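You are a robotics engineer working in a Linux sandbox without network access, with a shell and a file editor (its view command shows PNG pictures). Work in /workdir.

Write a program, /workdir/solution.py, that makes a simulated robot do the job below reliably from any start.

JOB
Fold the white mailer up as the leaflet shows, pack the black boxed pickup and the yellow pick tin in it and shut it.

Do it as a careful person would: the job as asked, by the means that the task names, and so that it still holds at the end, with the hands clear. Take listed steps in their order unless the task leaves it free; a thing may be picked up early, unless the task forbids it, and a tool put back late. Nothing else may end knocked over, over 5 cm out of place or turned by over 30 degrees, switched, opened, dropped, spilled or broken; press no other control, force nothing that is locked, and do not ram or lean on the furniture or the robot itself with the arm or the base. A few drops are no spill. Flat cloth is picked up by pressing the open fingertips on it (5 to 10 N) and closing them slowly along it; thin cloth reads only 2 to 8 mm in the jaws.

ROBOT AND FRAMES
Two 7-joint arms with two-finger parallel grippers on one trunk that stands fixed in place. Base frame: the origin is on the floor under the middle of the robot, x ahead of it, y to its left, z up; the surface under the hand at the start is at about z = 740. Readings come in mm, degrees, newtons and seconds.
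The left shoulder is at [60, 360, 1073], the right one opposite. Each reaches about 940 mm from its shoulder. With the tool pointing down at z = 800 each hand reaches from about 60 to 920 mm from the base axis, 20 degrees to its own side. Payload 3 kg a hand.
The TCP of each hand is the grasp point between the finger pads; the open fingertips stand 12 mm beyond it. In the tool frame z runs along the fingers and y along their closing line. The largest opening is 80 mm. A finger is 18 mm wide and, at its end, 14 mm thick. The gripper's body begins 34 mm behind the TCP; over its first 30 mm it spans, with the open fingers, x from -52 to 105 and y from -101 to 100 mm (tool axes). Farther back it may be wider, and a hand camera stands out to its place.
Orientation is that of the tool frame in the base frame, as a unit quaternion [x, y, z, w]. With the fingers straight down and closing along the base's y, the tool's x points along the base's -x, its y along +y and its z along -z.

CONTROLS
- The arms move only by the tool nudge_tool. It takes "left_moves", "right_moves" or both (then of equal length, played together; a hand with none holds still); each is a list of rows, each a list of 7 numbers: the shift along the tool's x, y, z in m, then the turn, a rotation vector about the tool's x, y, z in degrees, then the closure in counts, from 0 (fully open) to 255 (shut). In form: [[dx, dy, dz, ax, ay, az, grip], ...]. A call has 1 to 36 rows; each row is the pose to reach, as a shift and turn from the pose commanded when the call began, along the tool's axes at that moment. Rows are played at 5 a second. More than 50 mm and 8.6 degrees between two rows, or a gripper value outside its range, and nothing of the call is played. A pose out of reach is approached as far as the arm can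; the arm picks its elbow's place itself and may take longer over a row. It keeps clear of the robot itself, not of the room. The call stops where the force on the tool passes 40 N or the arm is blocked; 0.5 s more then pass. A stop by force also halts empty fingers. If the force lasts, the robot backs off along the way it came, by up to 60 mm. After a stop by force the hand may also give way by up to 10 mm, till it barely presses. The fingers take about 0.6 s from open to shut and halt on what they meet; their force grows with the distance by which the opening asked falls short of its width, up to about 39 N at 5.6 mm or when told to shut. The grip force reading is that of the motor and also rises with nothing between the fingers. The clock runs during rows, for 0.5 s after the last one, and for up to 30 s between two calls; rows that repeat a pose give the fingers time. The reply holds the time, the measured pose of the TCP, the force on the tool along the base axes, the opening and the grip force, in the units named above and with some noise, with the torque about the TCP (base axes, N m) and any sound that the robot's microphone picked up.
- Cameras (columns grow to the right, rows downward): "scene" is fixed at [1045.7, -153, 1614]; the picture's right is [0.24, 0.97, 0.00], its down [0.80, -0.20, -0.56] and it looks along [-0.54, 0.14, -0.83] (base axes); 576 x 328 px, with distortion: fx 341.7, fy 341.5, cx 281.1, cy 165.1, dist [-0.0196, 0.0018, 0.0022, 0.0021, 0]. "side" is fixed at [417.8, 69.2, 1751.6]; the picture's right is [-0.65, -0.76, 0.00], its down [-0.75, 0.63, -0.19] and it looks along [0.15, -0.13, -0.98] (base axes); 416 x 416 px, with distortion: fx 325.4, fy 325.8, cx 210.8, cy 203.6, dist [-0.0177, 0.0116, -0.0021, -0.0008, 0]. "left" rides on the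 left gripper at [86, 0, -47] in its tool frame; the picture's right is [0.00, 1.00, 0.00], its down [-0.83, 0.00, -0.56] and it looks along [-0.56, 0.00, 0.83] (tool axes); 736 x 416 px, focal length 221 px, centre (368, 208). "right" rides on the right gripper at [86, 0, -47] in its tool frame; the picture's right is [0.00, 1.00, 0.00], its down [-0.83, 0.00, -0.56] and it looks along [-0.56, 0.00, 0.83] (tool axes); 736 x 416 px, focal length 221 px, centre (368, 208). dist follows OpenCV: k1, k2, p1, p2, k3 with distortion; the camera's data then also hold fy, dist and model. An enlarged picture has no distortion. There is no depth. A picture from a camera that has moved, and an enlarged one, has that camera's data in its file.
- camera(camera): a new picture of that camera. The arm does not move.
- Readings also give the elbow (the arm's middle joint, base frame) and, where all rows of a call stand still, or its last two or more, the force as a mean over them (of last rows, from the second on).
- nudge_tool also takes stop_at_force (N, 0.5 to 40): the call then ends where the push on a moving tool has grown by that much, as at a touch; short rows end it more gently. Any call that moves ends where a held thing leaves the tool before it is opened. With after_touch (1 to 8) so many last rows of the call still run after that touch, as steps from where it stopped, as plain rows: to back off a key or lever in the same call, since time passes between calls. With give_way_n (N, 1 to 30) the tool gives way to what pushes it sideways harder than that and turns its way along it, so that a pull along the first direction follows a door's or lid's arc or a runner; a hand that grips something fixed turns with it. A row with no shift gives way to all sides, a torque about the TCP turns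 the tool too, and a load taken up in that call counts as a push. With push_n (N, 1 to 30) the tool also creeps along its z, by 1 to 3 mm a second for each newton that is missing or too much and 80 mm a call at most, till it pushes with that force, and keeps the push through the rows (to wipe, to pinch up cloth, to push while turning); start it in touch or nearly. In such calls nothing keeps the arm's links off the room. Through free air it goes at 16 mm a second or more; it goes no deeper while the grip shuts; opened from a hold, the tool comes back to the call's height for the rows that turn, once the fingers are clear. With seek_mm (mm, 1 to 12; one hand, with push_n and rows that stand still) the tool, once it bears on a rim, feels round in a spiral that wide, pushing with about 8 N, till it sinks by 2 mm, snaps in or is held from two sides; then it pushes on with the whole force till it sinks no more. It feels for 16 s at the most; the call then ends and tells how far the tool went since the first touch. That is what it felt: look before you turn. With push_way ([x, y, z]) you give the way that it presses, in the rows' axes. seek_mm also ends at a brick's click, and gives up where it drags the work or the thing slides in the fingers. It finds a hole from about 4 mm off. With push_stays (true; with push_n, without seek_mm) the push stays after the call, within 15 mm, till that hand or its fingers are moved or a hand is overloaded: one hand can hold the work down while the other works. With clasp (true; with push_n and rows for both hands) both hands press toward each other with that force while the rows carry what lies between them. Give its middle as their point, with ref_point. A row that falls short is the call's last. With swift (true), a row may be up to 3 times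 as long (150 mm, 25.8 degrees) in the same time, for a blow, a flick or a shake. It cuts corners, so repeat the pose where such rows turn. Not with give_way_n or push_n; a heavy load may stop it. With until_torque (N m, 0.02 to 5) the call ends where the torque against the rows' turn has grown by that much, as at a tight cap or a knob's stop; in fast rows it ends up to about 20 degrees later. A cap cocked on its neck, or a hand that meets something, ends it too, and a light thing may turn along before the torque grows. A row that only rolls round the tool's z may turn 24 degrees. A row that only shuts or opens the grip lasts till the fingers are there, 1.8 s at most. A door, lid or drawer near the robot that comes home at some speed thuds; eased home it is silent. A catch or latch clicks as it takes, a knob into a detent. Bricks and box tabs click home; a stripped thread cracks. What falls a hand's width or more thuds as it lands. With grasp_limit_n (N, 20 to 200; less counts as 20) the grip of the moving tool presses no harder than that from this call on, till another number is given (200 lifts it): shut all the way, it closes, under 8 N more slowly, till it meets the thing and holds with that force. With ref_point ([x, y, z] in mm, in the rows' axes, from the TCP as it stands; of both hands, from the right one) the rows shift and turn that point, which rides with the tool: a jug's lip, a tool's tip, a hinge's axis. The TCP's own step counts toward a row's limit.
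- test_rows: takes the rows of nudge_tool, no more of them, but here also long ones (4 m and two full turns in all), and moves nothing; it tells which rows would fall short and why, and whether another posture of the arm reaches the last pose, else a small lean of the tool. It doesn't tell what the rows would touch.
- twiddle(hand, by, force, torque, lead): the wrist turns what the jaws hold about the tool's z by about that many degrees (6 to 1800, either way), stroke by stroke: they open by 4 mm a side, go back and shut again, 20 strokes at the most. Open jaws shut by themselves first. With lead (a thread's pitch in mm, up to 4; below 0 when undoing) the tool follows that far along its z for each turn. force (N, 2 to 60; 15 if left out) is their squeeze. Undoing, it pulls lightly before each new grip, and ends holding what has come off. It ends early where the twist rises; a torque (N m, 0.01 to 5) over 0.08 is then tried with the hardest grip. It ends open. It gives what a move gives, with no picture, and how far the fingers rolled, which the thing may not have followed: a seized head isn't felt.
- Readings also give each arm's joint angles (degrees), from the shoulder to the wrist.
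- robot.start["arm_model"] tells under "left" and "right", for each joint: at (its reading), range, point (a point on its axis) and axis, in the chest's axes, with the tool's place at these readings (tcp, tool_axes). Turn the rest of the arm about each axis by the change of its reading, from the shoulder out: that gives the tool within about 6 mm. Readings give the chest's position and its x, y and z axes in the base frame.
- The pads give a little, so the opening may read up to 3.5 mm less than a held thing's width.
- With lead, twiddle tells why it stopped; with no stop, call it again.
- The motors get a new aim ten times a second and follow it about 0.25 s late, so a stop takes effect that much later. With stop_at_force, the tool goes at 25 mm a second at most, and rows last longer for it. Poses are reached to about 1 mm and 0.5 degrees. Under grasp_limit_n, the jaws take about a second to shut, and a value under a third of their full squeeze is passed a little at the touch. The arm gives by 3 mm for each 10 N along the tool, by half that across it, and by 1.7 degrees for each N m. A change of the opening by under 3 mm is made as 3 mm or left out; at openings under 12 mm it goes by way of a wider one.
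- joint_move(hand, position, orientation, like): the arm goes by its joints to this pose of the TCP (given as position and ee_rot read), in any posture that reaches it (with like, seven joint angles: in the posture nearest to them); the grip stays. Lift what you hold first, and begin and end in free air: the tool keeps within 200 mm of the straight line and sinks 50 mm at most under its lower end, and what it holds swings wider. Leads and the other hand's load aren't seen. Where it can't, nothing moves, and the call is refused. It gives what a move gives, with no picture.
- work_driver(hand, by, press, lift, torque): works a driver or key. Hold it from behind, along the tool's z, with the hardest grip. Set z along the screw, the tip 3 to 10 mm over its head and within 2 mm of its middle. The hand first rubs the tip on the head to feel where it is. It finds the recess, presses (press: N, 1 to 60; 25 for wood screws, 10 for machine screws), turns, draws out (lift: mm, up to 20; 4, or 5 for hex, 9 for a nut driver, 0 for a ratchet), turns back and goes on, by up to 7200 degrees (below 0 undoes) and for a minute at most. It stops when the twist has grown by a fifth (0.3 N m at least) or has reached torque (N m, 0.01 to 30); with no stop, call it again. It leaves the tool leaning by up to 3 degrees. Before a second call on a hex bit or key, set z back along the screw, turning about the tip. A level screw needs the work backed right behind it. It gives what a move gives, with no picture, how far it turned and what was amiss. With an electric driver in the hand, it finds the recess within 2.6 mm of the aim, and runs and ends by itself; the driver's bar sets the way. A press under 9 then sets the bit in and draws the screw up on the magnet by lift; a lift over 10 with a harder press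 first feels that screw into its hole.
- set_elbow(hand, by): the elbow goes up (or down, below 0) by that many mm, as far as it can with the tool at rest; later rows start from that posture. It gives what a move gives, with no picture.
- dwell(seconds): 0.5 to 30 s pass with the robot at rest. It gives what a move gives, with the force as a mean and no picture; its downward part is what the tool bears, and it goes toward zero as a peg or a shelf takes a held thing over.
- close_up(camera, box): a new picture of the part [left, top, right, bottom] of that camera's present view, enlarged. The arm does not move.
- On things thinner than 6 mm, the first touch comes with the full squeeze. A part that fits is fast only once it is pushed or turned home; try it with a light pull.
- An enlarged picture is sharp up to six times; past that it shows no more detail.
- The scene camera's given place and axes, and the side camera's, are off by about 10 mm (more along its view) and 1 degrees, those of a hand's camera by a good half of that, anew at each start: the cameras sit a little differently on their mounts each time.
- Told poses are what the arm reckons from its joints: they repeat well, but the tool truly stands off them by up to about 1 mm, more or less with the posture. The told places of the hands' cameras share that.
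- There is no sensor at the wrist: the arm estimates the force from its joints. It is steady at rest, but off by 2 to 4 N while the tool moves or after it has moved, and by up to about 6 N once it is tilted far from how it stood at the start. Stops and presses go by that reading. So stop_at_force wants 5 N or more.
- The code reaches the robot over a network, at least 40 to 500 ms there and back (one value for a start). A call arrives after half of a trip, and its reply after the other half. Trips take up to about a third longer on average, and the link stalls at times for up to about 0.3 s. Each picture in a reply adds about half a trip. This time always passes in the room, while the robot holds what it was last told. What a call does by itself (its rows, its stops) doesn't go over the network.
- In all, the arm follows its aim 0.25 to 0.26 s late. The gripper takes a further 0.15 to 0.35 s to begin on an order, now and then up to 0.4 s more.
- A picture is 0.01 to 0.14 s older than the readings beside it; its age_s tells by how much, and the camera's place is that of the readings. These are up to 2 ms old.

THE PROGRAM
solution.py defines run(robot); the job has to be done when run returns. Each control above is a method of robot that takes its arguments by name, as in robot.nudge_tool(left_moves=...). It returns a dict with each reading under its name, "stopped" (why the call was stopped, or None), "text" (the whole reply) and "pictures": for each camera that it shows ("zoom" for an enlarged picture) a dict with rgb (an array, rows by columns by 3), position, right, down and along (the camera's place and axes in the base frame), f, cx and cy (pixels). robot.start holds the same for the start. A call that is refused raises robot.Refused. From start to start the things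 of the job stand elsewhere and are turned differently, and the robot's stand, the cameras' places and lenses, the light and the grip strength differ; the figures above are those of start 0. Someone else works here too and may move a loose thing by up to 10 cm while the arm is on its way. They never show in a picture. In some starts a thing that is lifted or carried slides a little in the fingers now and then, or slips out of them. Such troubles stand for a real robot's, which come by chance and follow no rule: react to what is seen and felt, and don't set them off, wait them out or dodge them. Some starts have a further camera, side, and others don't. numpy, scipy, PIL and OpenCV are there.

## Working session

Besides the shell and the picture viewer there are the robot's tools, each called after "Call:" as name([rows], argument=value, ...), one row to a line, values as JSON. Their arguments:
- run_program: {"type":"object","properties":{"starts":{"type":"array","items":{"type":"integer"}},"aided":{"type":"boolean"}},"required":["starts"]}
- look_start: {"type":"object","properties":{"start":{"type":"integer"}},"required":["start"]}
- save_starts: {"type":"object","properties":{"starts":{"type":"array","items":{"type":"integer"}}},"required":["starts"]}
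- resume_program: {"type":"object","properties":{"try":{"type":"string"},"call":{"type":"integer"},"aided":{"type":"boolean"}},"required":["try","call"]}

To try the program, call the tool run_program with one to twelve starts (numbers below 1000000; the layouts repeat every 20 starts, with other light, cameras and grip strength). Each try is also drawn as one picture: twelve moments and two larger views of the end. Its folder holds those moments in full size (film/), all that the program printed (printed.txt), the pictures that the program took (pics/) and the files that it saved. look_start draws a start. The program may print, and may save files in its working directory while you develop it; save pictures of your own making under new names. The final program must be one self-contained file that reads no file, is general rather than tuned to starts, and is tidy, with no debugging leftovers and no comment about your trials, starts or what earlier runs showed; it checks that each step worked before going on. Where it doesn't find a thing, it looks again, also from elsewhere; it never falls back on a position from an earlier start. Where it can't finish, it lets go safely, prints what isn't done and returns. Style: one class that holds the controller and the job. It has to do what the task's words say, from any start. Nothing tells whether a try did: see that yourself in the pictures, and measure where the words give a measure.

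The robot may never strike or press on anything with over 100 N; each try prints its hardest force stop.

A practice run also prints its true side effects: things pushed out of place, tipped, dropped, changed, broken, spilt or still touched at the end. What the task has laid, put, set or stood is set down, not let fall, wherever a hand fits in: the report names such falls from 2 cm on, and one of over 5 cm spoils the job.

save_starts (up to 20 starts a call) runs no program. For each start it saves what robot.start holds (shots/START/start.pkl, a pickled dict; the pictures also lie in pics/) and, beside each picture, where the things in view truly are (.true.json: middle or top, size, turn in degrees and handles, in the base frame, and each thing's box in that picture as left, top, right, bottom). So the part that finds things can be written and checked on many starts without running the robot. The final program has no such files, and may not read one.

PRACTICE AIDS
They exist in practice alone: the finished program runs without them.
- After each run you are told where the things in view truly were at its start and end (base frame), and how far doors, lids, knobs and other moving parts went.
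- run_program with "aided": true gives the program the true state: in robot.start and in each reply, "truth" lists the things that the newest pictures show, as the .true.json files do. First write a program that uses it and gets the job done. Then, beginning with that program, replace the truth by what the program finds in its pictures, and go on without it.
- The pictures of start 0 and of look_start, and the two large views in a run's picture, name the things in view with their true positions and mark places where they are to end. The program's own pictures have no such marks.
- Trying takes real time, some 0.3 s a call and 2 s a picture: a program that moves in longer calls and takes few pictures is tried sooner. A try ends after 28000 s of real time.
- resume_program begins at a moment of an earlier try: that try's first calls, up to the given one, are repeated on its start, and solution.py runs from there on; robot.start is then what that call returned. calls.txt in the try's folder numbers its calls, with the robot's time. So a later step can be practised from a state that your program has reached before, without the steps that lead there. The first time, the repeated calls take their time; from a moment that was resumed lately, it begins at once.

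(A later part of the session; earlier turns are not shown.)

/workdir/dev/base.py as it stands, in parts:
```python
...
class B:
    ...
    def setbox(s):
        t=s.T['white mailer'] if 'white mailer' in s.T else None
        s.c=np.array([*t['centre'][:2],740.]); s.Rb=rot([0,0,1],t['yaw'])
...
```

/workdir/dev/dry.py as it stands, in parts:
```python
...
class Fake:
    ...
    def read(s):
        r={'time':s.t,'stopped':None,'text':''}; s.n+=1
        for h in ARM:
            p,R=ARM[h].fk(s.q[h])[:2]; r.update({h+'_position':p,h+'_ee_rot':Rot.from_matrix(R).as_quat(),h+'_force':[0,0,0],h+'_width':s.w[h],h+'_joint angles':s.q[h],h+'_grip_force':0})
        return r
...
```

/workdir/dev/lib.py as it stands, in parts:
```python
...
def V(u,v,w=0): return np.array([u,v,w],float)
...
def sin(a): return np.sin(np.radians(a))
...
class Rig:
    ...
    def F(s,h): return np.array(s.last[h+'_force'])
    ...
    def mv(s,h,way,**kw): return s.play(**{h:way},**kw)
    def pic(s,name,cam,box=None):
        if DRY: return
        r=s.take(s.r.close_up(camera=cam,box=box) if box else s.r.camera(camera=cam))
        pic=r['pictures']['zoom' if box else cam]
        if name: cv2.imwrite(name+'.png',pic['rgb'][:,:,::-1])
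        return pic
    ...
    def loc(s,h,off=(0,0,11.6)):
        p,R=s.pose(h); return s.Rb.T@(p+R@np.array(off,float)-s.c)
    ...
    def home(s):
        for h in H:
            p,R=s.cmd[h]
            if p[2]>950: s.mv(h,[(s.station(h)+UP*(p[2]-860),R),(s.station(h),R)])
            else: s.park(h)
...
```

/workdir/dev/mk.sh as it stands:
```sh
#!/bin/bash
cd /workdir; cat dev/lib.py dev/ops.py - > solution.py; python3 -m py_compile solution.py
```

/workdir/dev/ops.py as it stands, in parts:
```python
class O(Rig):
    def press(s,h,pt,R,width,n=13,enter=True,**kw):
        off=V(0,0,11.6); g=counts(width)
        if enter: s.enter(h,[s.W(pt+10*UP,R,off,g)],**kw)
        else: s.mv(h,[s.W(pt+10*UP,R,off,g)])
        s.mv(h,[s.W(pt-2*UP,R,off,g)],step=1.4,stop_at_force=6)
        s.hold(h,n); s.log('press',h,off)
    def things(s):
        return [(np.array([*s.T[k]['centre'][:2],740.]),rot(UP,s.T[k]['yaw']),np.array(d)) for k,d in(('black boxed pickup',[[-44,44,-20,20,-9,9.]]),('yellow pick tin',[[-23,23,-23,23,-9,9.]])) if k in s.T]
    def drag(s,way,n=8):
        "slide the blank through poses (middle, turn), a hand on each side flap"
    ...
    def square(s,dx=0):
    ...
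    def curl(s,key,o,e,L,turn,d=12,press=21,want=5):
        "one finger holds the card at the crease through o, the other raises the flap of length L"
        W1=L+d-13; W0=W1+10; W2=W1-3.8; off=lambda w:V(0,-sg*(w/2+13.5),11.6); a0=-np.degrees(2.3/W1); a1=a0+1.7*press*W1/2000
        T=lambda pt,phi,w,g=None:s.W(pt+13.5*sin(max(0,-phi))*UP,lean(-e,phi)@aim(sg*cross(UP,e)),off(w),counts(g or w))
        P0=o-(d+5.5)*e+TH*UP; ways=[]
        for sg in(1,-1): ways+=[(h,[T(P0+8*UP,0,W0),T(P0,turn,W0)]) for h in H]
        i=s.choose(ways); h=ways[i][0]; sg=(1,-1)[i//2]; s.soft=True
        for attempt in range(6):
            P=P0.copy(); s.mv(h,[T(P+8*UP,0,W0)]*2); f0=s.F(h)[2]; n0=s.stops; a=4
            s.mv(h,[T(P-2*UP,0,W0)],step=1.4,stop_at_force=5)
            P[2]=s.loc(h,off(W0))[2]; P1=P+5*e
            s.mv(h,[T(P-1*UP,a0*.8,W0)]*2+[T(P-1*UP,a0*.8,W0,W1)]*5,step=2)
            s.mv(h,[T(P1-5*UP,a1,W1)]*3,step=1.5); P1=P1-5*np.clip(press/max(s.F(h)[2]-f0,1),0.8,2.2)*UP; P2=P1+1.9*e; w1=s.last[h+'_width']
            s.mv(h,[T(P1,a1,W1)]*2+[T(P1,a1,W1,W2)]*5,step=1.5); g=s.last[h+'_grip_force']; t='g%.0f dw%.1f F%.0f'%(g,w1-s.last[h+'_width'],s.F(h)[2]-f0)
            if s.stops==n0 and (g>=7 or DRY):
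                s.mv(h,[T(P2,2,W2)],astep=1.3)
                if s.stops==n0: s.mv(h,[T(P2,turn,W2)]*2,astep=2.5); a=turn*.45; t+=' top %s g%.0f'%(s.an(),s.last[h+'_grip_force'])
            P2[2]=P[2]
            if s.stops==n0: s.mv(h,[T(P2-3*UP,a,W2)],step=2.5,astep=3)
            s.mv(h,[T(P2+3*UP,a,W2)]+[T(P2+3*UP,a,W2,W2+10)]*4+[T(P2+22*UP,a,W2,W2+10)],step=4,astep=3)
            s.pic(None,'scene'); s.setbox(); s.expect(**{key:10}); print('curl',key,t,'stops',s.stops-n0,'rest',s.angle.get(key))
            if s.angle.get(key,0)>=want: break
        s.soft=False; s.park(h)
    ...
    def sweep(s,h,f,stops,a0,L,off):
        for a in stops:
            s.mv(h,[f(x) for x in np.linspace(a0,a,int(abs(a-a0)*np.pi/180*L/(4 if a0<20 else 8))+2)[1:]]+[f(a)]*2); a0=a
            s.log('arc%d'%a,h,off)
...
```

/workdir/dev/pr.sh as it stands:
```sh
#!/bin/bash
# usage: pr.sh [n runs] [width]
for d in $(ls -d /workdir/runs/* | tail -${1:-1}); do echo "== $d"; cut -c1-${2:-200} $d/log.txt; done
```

```bash
cd /workdir
cut -c1-170 runs/048_start8/log.txt | grep -v "^enter\|jm dev" | head -50; grep -n "arc\|walk" runs/041*/log.txt | cut -c1-150 | head -20
```

```text
# front1
press [-47.7   3.2   3.7] F [-3.8  0.4 19.2]  | H [-0. -1.  2.] | d [0. 0. 1.] -94.0 
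low w0=1.8 [  47.7 -118.6    1.9] F [-0.3  0.1  0.2]  | H [-4.  1. 19.] | d [0. 0. 1.] -94.0 
edge 0.8 [  47.9 -114.4    2. ] F [0.3 0.6 1.1]  | H [-4.  1. 19.] | d [0. 0. 1.] -94.0 
in [  47.9 -113.7    1.8] F [-0.2 -5.1  4.3]  | H [-3.  1. 19.] | d [0. 0. 1.] -94.0 
roll [  48.2 -113.7    2.9] F [ 0.5 -3.1  0.4] FW=2.8 | H [-3.  1. 19.] | d [1. 0. 1.] -94.0 
switch [  48.5 -113.2    3. ] F [ 2.3 -4.1 -0.4] FW=2.8 | H [-3.  1. 18.] | d [1. 0. 1.] -94.0 
walk [  49.  -112.9    3.6] F [ 0.2 -1.1  0. ] FW=4.7 | H [-2.  1. 19.] | d [1. 0. 1.] -93.0 
arc12 [  49.1 -110.5    8.5] F [ 2.  -4.5 -0.1] FW=9.4 | H [-2.  1. 19.] | d [1. 0. 1.] -93.0 
arc18 [  49.2 -109.5   13.8] F [ 0.1 -5.7 -0.9] FW=15 | H [-2.  2. 19.] | d [1. 1. 1.] -93.0 
arc30 [  49.2 -104.9   25.6] F [ 1.3 -6.3  0.5] FW=27 | H [-2.  2. 19.] | d [1. 1. 1.] -93.0 
arc48 [ 49.  -94.4  39.7] F [ 1.3 -8.7  4.9] FW=44 | H [-1.  2. 18.] | d [1. 1. 1.] -93.0 
arc15 [  48.8 -116.5    9. ] F [ 0.5 -0.7  1.2] FW=19 | H [-2.  2. 19.] | d [1. 1. 1.] -93.0 
# back1
low w0=1.4 [ 98.5 209.4   1.1] F [ 0.8 -1.1  1. ] FW=19 | H [-3.  0. 19.] | d [1. 1. 1.] -93.0 
edge 1.0 [ 98.1 205.6   1.5] F [ 2.1 -0.6  0.7] FW=19 | H [-4. -1. 20.] | d [1. 0. 1.] -93.0 
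in [ 97.5 205.3   1.3] F [3.7 3.5 1.3] FW=19 | H [-4. -1. 20.] | d [1. 0. 1.] -93.0 
roll [ 97.7 205.    4. ] F [3.1 4.7 1.5] BW=1.0 FW=19 RLW=-2.7 lid=1.5 | H [-4. -1. 20.] | d [1. 0. 1.] -94.0 
switch [ 97.9 204.8   3.7] F [2.1 3.2 0.5] BW=0.6 FW=19 RLW=-1.1 lid=1.2 | H [-4. -1. 20.] | d [1. 0. 1.] -94.0 
walk [ 97.9 204.4   3.6] F [ 1.7  4.3 -0.1] FW=19 RLW=4.0 lid=0.9 | H [-4. -2. 21.] | d [ 1. -1.  1.] -94.0 
arc3 [ 97.9 204.1   5.8] F [ 0.5  2.3 -0.1] BW=0.9 FW=19 RLW=4.1 lid=1.2 | H [-4. -2. 21.] | d [ 1. -1.  1.] -94.0 
arc5 [ 95.4 201.9   9.7] F [-0.9 -0.9  0.9] FW=19 RLW=0.9 | H [-4. -1. 21.] | d [ 1. -1.  1.] -94.0 
arc8 [ 95.3 200.5  17.7] F [-1.  -0.4  1.4] FW=19 RLW=0.9 | H [-4. -1. 20.] | d [ 1. -1.  1.] -94.0 
arc15 [ 95.8 197.1  35.3] F [-0.8  0.3  1.2] FW=19 RLW=0.9 | H [-4. -1. 20.] | d [ 1. -1.  1.] -94.0 
arc30 [ 96.7 183.3  71.5] F [0.2 1.1 0.2] FW=19 RLW=0.9 | H [-4. -1. 20.] | d [ 1. -1.  1.] -94.0 
arc44 [ 97.5 162.2  99.3] F [ 0.5 -0.2  0.8] FW=19 RLW=0.9 | H [-4. -1. 20.] | d [ 1. -1.  1.] -94.0 
arc10 [ 99.1 209.   20.1] F [-0.7 -0.1  0.2] FW=19 RLW=0.9 | H [-5. -1. 21.] | d [ 1. -1.  1.] -94.0 
# side_hold
press [-188.3   -0.4    3.5] F [-5.6 -3.  21.2] FW=19 RLW=0.9 | H [-1.  0. -0.] | d [ 1. -1.  2.] -94.0 
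# back2
arc30 [-10.5 242.1  92.2] F [-0.6 -0.7  1.2] FW=19 RLW=0.9 | H [-6. -3. 21.] | d [ 1. -1.  2.] -94.0 
arc45 [-10.2 208.  136.3] F [0.4 0.3 0.3] FW=19 RLW=0.9 | H [-6. -3. 21.] | d [ 1. -1.  2.] -94.0 
arc60 [-10.2 163.7 169.1] F [-0.4  0.2  0.1] FW=19 RLW=0.9 | H [-5. -3. 21.] | d [ 1. -1.  2.] -94.0 
arc90 [-10.5  55.7 196.2] F [ 0.3 -1.4  2.2] FW=19 RLW=0.9 | H [-5. -3. 21.] | d [ 1. -1.  2.] -94.0 
arc120 [-10.8 -39.  167.1] F [-0.2 -1.6  0.5] FW=19 RLW=0.9 | H [-5. -3. 21.] | d [ 1. -1.  2.] -94.0 
arc145 [-10.2 -97.2 109.1] F [-1.3 -0.4  0.5] FW=19 RLW=0.9 | H [-5. -3. 20.] | d [ 1. -1.  2.] -94.0 
slide0.5 [-10.  -41.7  63.9] F [0.6 0.7 0.2] FW=19 RLW=0.9 | H [-6. -3. 21.] | d [ 1. -1.  2.] -94.0 
slide1.0 [-10.5  17.1  24.7] F [-0.5 -1.   0.7] FW=19 RLW=0.9 | H [-5. -3. 21.] | d [ 1. -1.  2.] -94.0 
slide1.6 [-10.6  14.7  13.6] F [ 0.9 -0.   0.4] FW=19 RLW=0.9 | H [-5. -3. 21.] | d [ 1. -1.  2.] -94.0 
slide2.0 [-10.3  15.    6.7] F [0.5 1.6 1.4] FW=19 RLW=0.9 | H [-5. -3. 21.] | d [ 1. -1.  2.] -94.0 
slide1.0 [-10.3  16.8  24.1] F [-0.2  0.1 -0.3] FW=19 RLW=0.9 | H [-6. -3. 22.] | d [ 1. -1.  2.] -94.0 
slide0.0 [-10.1 -97.1 108.5] F [-1.   0.3  0.3] FW=19 RLW=0.9 | H [-5. -3. 20.] | d [ 1. -1.  2.] -94.0 
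arc110 [-10.   -9.6 182.7] F [-0.1 -0.5  0.1] FW=19 RLW=0.9 | H [-5. -3. 21.] | d [ 1. -1.  2.] -94.0 
arc70 [-10.1 129.6 184.6] F [ 0.   0.8 -0.2] FW=19 RLW=0.9 | H [-5. -3. 21.] | d [ 1. -1.  2.] -94.0 
# front2
arc35 [ -65.6 -104.1   23.6] F [ 1.2 -6.2  2.2] FW=31 RLW=0.9 | H [-5. -1. 20.] | d [1. 1. 2.] -93.0 
arc48 [-65.5 -94.9  33.8] F [ 2.  -8.4  3.9] FW=44 RLW=0.9 | H [-4.  0. 20.] | d [1. 2. 2.] -93.0 
arc60 [-65.7 -84.9  42. ] F [ 3.2 -8.4  7.5] FW=56 RLW=0.9 | H [-4.  0. 20.] | d [1. 3. 2.] -93.0 
arc90 [-66.9 -53.9  47.7] F [-1.9 -4.3  3.4] FW=91 LBE=0.7 LLW=0.5 RLW=0.9 | H [-4.  0. 21.] | d [1. 3. 2.] -93.0 
arc120 [-67.  -31.3  41.6] F [ 0.  -1.6  5.4] FW=120 LBE=0.7 LLW=0.5 RLW=0.9 | H [-4.  0. 20.] | d [1. 3. 1.] -93.0 
12:walk [  61.7 -112.4    3.1] F [-0.4 -1.6 -2.4] FW=2.5 | H [-4. -2. 22.] | d [1. 1. 1.] -86.0 0
13:arc9 [  61.7 -111.1    5.7] F [ 0.8 -2.6 -1.7] FW=4.8 | H [-4. -2. 22.] | d [1. 1. 1.] -86.0 0
14:arc12 [  61.7 -110.5    8.6] F [ 2.3 -2.8 -1.2] FW=7.5 | H [-5. -0. 23.] | d [1. 1. 1.] -86.0 0
15:arc18 [  62.7 -108.4   13.6] F [ 5.1 -3.9 -2.6] FW=12.1 | H [-4.  1. 21.] | d [2. 2. 1.] -85.0 0
16:arc30 [  62.8 -104.3   24.4] F [ 3.5 -3.5 -2.8] FW=22.3 | H [-3.  1. 21.] | d [2. 2. 1.] -85.0 0
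18:arc45 [ 63.4 -98.5  30.9] F [ 1.2  2.2 -1.2] FW=9.5 | H [-2. -1.  0.] | d [1. 7. 2.] -84.0 0
19:arc60 [ 62.  -83.1  39.8] F [ 0.7  0.3 -1.6] FW=9.5 | H [-1. -1.  2.] | d [1. 7. 1.] -84.0 0
21:arc90 [ 61.5 -55.   48. ] F [ 0.2 -1.2 -1.3] FW=9.5 | H [-2. -1.  2.] | d [1. 7. 1.] -84.0 0
23:arc120 [ 61.7 -32.6  41.6] F [0.3 1.3 0.6] FW=9.5 | H [-2. -2.  1.] | d [1. 7. 1.] -84.0 0
```

```bash
cd /workdir
python3 - <<'E'
s=open('dev/ops.py').read()
s=s.replace('''                s.mv(h,[T(P2,2,W2)],astep=1.3)
                if s.stops==n0: s.mv''','''                s.mv(h,[T(P2,2,W2)],astep=1.3)
                for x in s.probe:
                    if s.stops>n0: t+=' !'; break
                    s.mv(h,[T(P2,x,W2)],astep=2.5); F=s.Rb.T@s.F(h); t+=' %d:%.1f/%.0f/%.0f,%.0f/%.1f'%(x,s.angle.get(key,0),s.last[h+'_grip_force'],F@e,F[2],s.loc(h,V(0,sg*s.last[h+'_width']/2,11.6))[2]-P[2]+TH-L*sin(s.angle.get(key,0))); a=x*.45
                    if s.angle.get(key,0)<2: break
                if s.stops==n0 and not s.probe: s.mv''')
s=s.replace("class O(Rig):\n","class O(Rig):\n    probe=()\n")
open('dev/ops.py','w').write(s)
E
sh dev/mk.sh <<'E'
def run(robot):
    b=O(robot); b.setbox(); b.home(); b.probe=(5,9,12,14,16,18,20)
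    b.square(25); b.pic(None,'scene'); b.setbox()
    b.curl('FW',V(40,-54),V(0,-1),58.5,26)
E
```

```text
(no output)
```

Call:
run_program(starts=[6,1], aided=true)

```text
start 6: the program ran to its end; ended at 148 s after 71 calls; force stops 6, the hardest at 58 N; side effects: none; picture: runs/061_start6/film.png
truly, at the start (base frame, mm): white mailer middle [446.0, -60.0, 741.0], turned -70.0 degrees; black boxed pickup middle [505.0, 352.0, 749.0], turned -18.0 degrees; white mailer inside top [450.0, -59.0, 743.0], turned -70.0 degrees; yellow pick tin middle [467.0, -352.0, 748.0], turned -100.0 degrees; white mailer right inner wall middle [510.0, -232.0, 741.0], turned to 0.0 degrees (shut 90.0, open 0.0); white mailer right wall top middle [498.0, -202.0, 741.0], turned to 0.0 degrees (shut 90.0, open 0.0); white mailer left lid wing middle [568.0, 89.0, 741.0], turned to 0.0 degrees (shut 90.0, open 0.0); white mailer right outer wall middle [487.0, -171.0, 741.0], turned to -0.0 degrees (shut 90.0, open 0.0); white mailer right back ear middle [561.0, -134.0, 741.0], turned to 0.0 degrees (shut 90.0, open 0.0); white mailer left back ear middle [486.0, 70.0, 741.0], turned to 0.0 degrees (shut 90.0, open 0.0); white mailer right front ear middle [407.0, -191.0, 741.0], turned to -0.0 degrees (shut 90.0, open 0.0); white mailer lid middle [602.0, -3.0, 741.0], turned to -0.0 degrees (shut 90.0, open 0.0); white mailer tuck flap middle [675.0, 24.0, 741.0], turned to -0.0 degrees (shut 90.0, open 0.0); white mailer right lid wing middle [636.0, -96.0, 741.0], turned to 0.0 degrees (shut 90.0, open 0.0); white mailer back wall middle [525.0, -31.0, 741.0], turned to -0.0 degrees (shut 90.0, open 0.0); white mailer left outer wall middle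 [406.0, 50.0, 741.0], turned to -0.0 degrees (shut 90.0, open 0.0)
truly, at the end (base frame, mm): white mailer middle [464.0, -23.0, 742.0], turned -89.0 degrees; black boxed pickup middle [505.0, 352.0, 749.0], turned -18.0 degrees; white mailer inside top [468.0, -23.0, 743.0], turned -89.0 degrees; yellow pick tin middle [467.0, -352.0, 748.0], turned -100.0 degrees; white mailer left inner wall middle [460.0, 160.0, 742.0], turned to 0.1 degrees (shut 90.0, open 0.0); white mailer right inner wall middle [468.0, -206.0, 742.0], turned to 0.0 degrees (shut 90.0, open 0.0); white mailer left back ear middle [544.0, 88.0, 742.0], turned to 0.0 degrees (shut 90.0, open 0.0); white mailer left wall top middle [461.0, 128.0, 742.0], turned to -0.0 degrees (shut 90.0, open 0.0); white mailer left lid wing middle [628.0, 79.0, 742.0], turned to 0.0 degrees (shut 90.0, open 0.0); white mailer right back ear middle [548.0, -130.0, 742.0], turned to 0.0 degrees (shut 90.0, open 0.0); white mailer right lid wing middle [632.0, -118.0, 742.0], turned to 0.0 degrees (shut 90.0, open 0.0); white mailer right wall top middle [467.0, -174.0, 742.0], turned to -0.0 degrees (shut 90.0, open 0.0); white mailer left outer wall middle [461.0, 95.0, 742.0], turned to 0.1 degrees (shut 90.0, open 0.0); white mailer right outer wall middle [466.0, -141.0, 742.0], turned to 0.0 degrees (shut 90.0, open 0.0); white mailer left front ear middle [379.0, 84.0, 742.0], turned to 0.1 degrees (shut 90.0, open 0.0); white mailer right front ear middle [384.0, -133.0, 742.0], turned to 0.0 degrees (shut 90.0, open 0.0)
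truly, parts that move: white mailer right inner wall turns from 90 (shut) to 0 (open) degrees: 0 at the start, 0 to 0 on the way, 0 at the end; white mailer right wall top turns from 90 (shut) to 0 (open) degrees: 0 at the start, 0 to 0 on the way, -0 at the end; white mailer left lid wing turns from 90 (shut) to 0 (open) degrees: 0 at the start, 0 to 0 on the way, 0 at the end; white mailer right outer wall turns from 90 (shut) to 0 (open) degrees: -0 at the start, -0 to 0.1 on the way, 0 at the end; white mailer right back ear turns from 90 (shut) to 0 (open) degrees: 0 at the start, 0 to 0 on the way, 0 at the end; white mailer left back ear turns from 90 (shut) to 0 (open) degrees: 0 at the start, 0 to 0 on the way, 0 at the end; white mailer right front ear turns from 90 (shut) to 0 (open) degrees: -0 at the start, -0 to -0 on the way, 0 at the end; white mailer lid turns from 90 (shut) to 0 (open) degrees: -0 at the start, -0 to -0 on the way, 0 at the end

start 1: the program crashed; ended at 23 s after 9 calls; force stops 1, the hardest at 56 N; side effects: mailer right inner is still touched; picture: runs/061_start1/film.png
truly, at the start (base frame, mm): white mailer middle [405.0, 94.0, 741.0], turned -86.0 degrees; black boxed pickup middle [483.0, 349.0, 749.0], turned -71.0 degrees; white mailer inside top [409.0, 94.0, 743.0], turned -86.0 degrees; yellow pick tin middle [458.0, -303.0, 748.0], turned -120.0 degrees; white mailer right back ear middle [494.0, -9.0, 741.0], turned to 0.0 degrees (shut 90.0, open 0.0); white mailer left inner wall middle [393.0, 276.0, 741.0], turned to 0.0 degrees (shut 90.0, open 0.0); white mailer right lid wing middle [577.0, 6.0, 741.0], turned to 0.0 degrees (shut 90.0, open 0.0); white mailer left back ear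 middle [480.0, 207.0, 741.0], turned to 0.0 degrees (shut 90.0, open 0.0); white mailer right inner wall middle [417.0, -89.0, 741.0], turned to 0.0 degrees (shut 90.0, open 0.0); white mailer left wall top middle [395.0, 244.0, 741.0], turned to 0.0 degrees (shut 90.0, open 0.0); white mailer right wall top middle [415.0, -57.0, 741.0], turned to 0.0 degrees (shut 90.0, open 0.0); white mailer left outer wall middle [397.0, 211.0, 741.0], turned to -0.0 degrees (shut 90.0, open 0.0); white mailer right outer wall middle [413.0, -24.0, 741.0], turned to -0.0 degrees (shut 90.0, open 0.0); white mailer left lid wing middle [564.0, 203.0, 741.0], turned to 0.0 degrees (shut 90.0, open 0.0); white mailer back wall middle [488.0, 99.0, 741.0], turned to -0.0 degrees (shut 90.0, open 0.0); white mailer left front ear middle [316.0, 196.0, 741.0], turned to -0.0 degrees (shut 90.0, open 0.0)
truly, at the end (base frame, mm): white mailer middle [406.0, 86.0, 742.0], turned -87.0 degrees; black boxed pickup middle [483.0, 349.0, 749.0], turned -71.0 degrees; white mailer inside top [410.0, 86.0, 743.0], turned -87.0 degrees; yellow pick tin middle [458.0, -303.0, 748.0], turned -120.0 degrees; white mailer left inner wall middle [395.0, 268.0, 741.0], turned to 0.1 degrees (shut 90.0, open 0.0); white mailer right inner wall middle [417.0, -97.0, 741.0], turned to 0.1 degrees (shut 90.0, open 0.0); white mailer right wall top middle [415.0, -65.0, 742.0], turned to -0.1 degrees (shut 90.0, open 0.0); white mailer left wall top middle [397.0, 236.0, 742.0], turned to -0.2 degrees (shut 90.0, open 0.0); white mailer right outer wall middle [414.0, -32.0, 742.0], turned to 0.0 degrees (shut 90.0, open 0.0); white mailer left outer wall middle [399.0, 203.0, 742.0], turned to 0.0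 degrees (shut 90.0, open 0.0); white mailer right back ear middle [495.0, -18.0, 742.0], turned to 0.0 degrees (shut 90.0, open 0.0); white mailer right front ear middle [331.0, -28.0, 742.0], turned to 0.0 degrees (shut 90.0, open 0.0); white mailer left front ear middle [318.0, 189.0, 742.0], turned to 0.0 degrees (shut 90.0, open 0.0); white mailer left back ear middle [482.0, 199.0, 742.0], turned to 0.0 degrees (shut 90.0, open 0.0); white mailer right lid wing middle [578.0, -3.0, 741.0], turned to 0.0 degrees (shut 90.0, open 0.0); white mailer left lid wing middle [566.0, 194.0, 741.0], turned to 0.0 degrees (shut 90.0, open 0.0)
truly, parts that move: white mailer right back ear turns from 90 (shut) to 0 (open) degrees: 0 at the start, 0 to 0 on the way, 0 at the end; white mailer left inner wall turns from 90 (shut) to 0 (open) degrees: 0 at the start, 0 to 0.1 on the way, 0.1 at the end; white mailer right lid wing turns from 90 (shut) to 0 (open) degrees: 0 at the start, 0 to 0 on the way, 0 at the end; white mailer left back ear turns from 90 (shut) to 0 (open) degrees: 0 at the start, 0 to 0 on the way, 0 at the end; white mailer right inner wall turns from 90 (shut) to 0 (open) degrees: 0 at the start, 0 to 0.1 on the way, 0.1 at the end; white mailer left wall top turns from 90 (shut) to 0 (open) degrees: 0 at the start, -0.2 to 0 on the way, -0.2 at the end; white mailer right wall top turns from 90 (shut) to 0 (open) degrees: 0 at the start, -0.1 to 0 on the way, -0.1 at the end; white mailer left outer wall turns from 90 (shut) to 0 (open) degrees: -0 at the start, -0 to -0 on the way, 0 at the end
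Traceback (most recent call last):
  File "solution.py", line 400, in run
    b.square(25); b.pic(None,'scene'); b.setbox()
    ~~~~~~~~^^^^
  File "solution.py", line 327, in square
    s.drag(best[1])
    ~~~~~~^^^^^^^^^
  File "solution.py", line 311, in drag
    s.play(**P,step=6,astep=3,push_n=n)
    ~~~~~~^^^^^^^^^^^^^^^^^^^^^^^^^^^^^
  File "solution.py", line 203, in play
    if not kw.get('stop_at_force') and not s.soft: raise RuntimeError('stop')
                                                   ^^^^^^^^^^^^^^^^^^^^^^^^^^
RuntimeError: stop
```

```bash
cd /workdir && sh dev/pr.sh 2 260 | grep -v "^square\|^drag"
```

```text
== /workdir/runs/061_start1
enter 1 left mark 44 slack 20 sw 24
enter 2 right mark 43 slack 28 sw 17
STOP stopped in row 3 (left hand): the force on the tool passed its limit at 56 N (the readings are from after the 
== /workdir/runs/061_start6
enter 1 left mark 44 slack 29 sw 18
enter 2 right mark 45 slack 30 sw 23
enter 1 right mark 43 slack 29 sw 18
curl FW g13 dw0.3 F25 5:5.7/14/4,19/-0.0 9:0.2/0/3,5/9.9 stops 1 rest 0.2
curl FW g10 dw0.6 F20 5:5.8/8/7,18/0.5 9:0.4/0/1,2/7.8 stops 1 rest 0.4
curl FW g0 dw-9.6 F-1 stops 1 rest 0.0
curl FW g10 dw1.5 F28 5:0.0/0/-0,-1/2.9 stops 1 rest 0.0
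curl FW g14 dw0.3 F24 5:5.6/13/6,20/0.0 9:0.1/0/3,4/8.5 stops 1 rest 0.1
curl FW g14 dw0.3 F22 5:0.0/0/3,1/6.5 stops 1 rest 0.0
```

```bash
cd /workdir; ls; ls dev; wc -l dev/*
```

```text
__pycache__
dev
pics
runs
shots
solution.py
start0
summ.py
arms.pkl
base.py
cam.py
dry.py
drysum.py
feas.py
fitk.py
glitch.py
keep.py
keep2.py
kin.py
lib.py
mk.sh
nulls.py
ops.py
pr.sh
rect.py
    0 dev/arms.pkl
  159 dev/base.py
   11 dev/cam.py
   29 dev/dry.py
   12 dev/drysum.py
   38 dev/feas.py
   18 dev/fitk.py
   29 dev/glitch.py
   31 dev/keep.py
   23 dev/keep2.py
   17 dev/kin.py
  292 dev/lib.py
    2 dev/mk.sh
   23 dev/nulls.py
  105 dev/ops.py
    3 dev/pr.sh
   23 dev/rect.py
  815 total
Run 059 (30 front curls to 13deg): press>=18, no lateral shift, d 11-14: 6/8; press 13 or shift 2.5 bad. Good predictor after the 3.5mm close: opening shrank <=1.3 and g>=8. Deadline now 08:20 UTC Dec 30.
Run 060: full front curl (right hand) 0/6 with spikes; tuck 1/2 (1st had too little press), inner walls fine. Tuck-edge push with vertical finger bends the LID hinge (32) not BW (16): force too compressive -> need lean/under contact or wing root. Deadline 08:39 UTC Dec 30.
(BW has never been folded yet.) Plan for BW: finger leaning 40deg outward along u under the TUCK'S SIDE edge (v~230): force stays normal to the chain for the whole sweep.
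```

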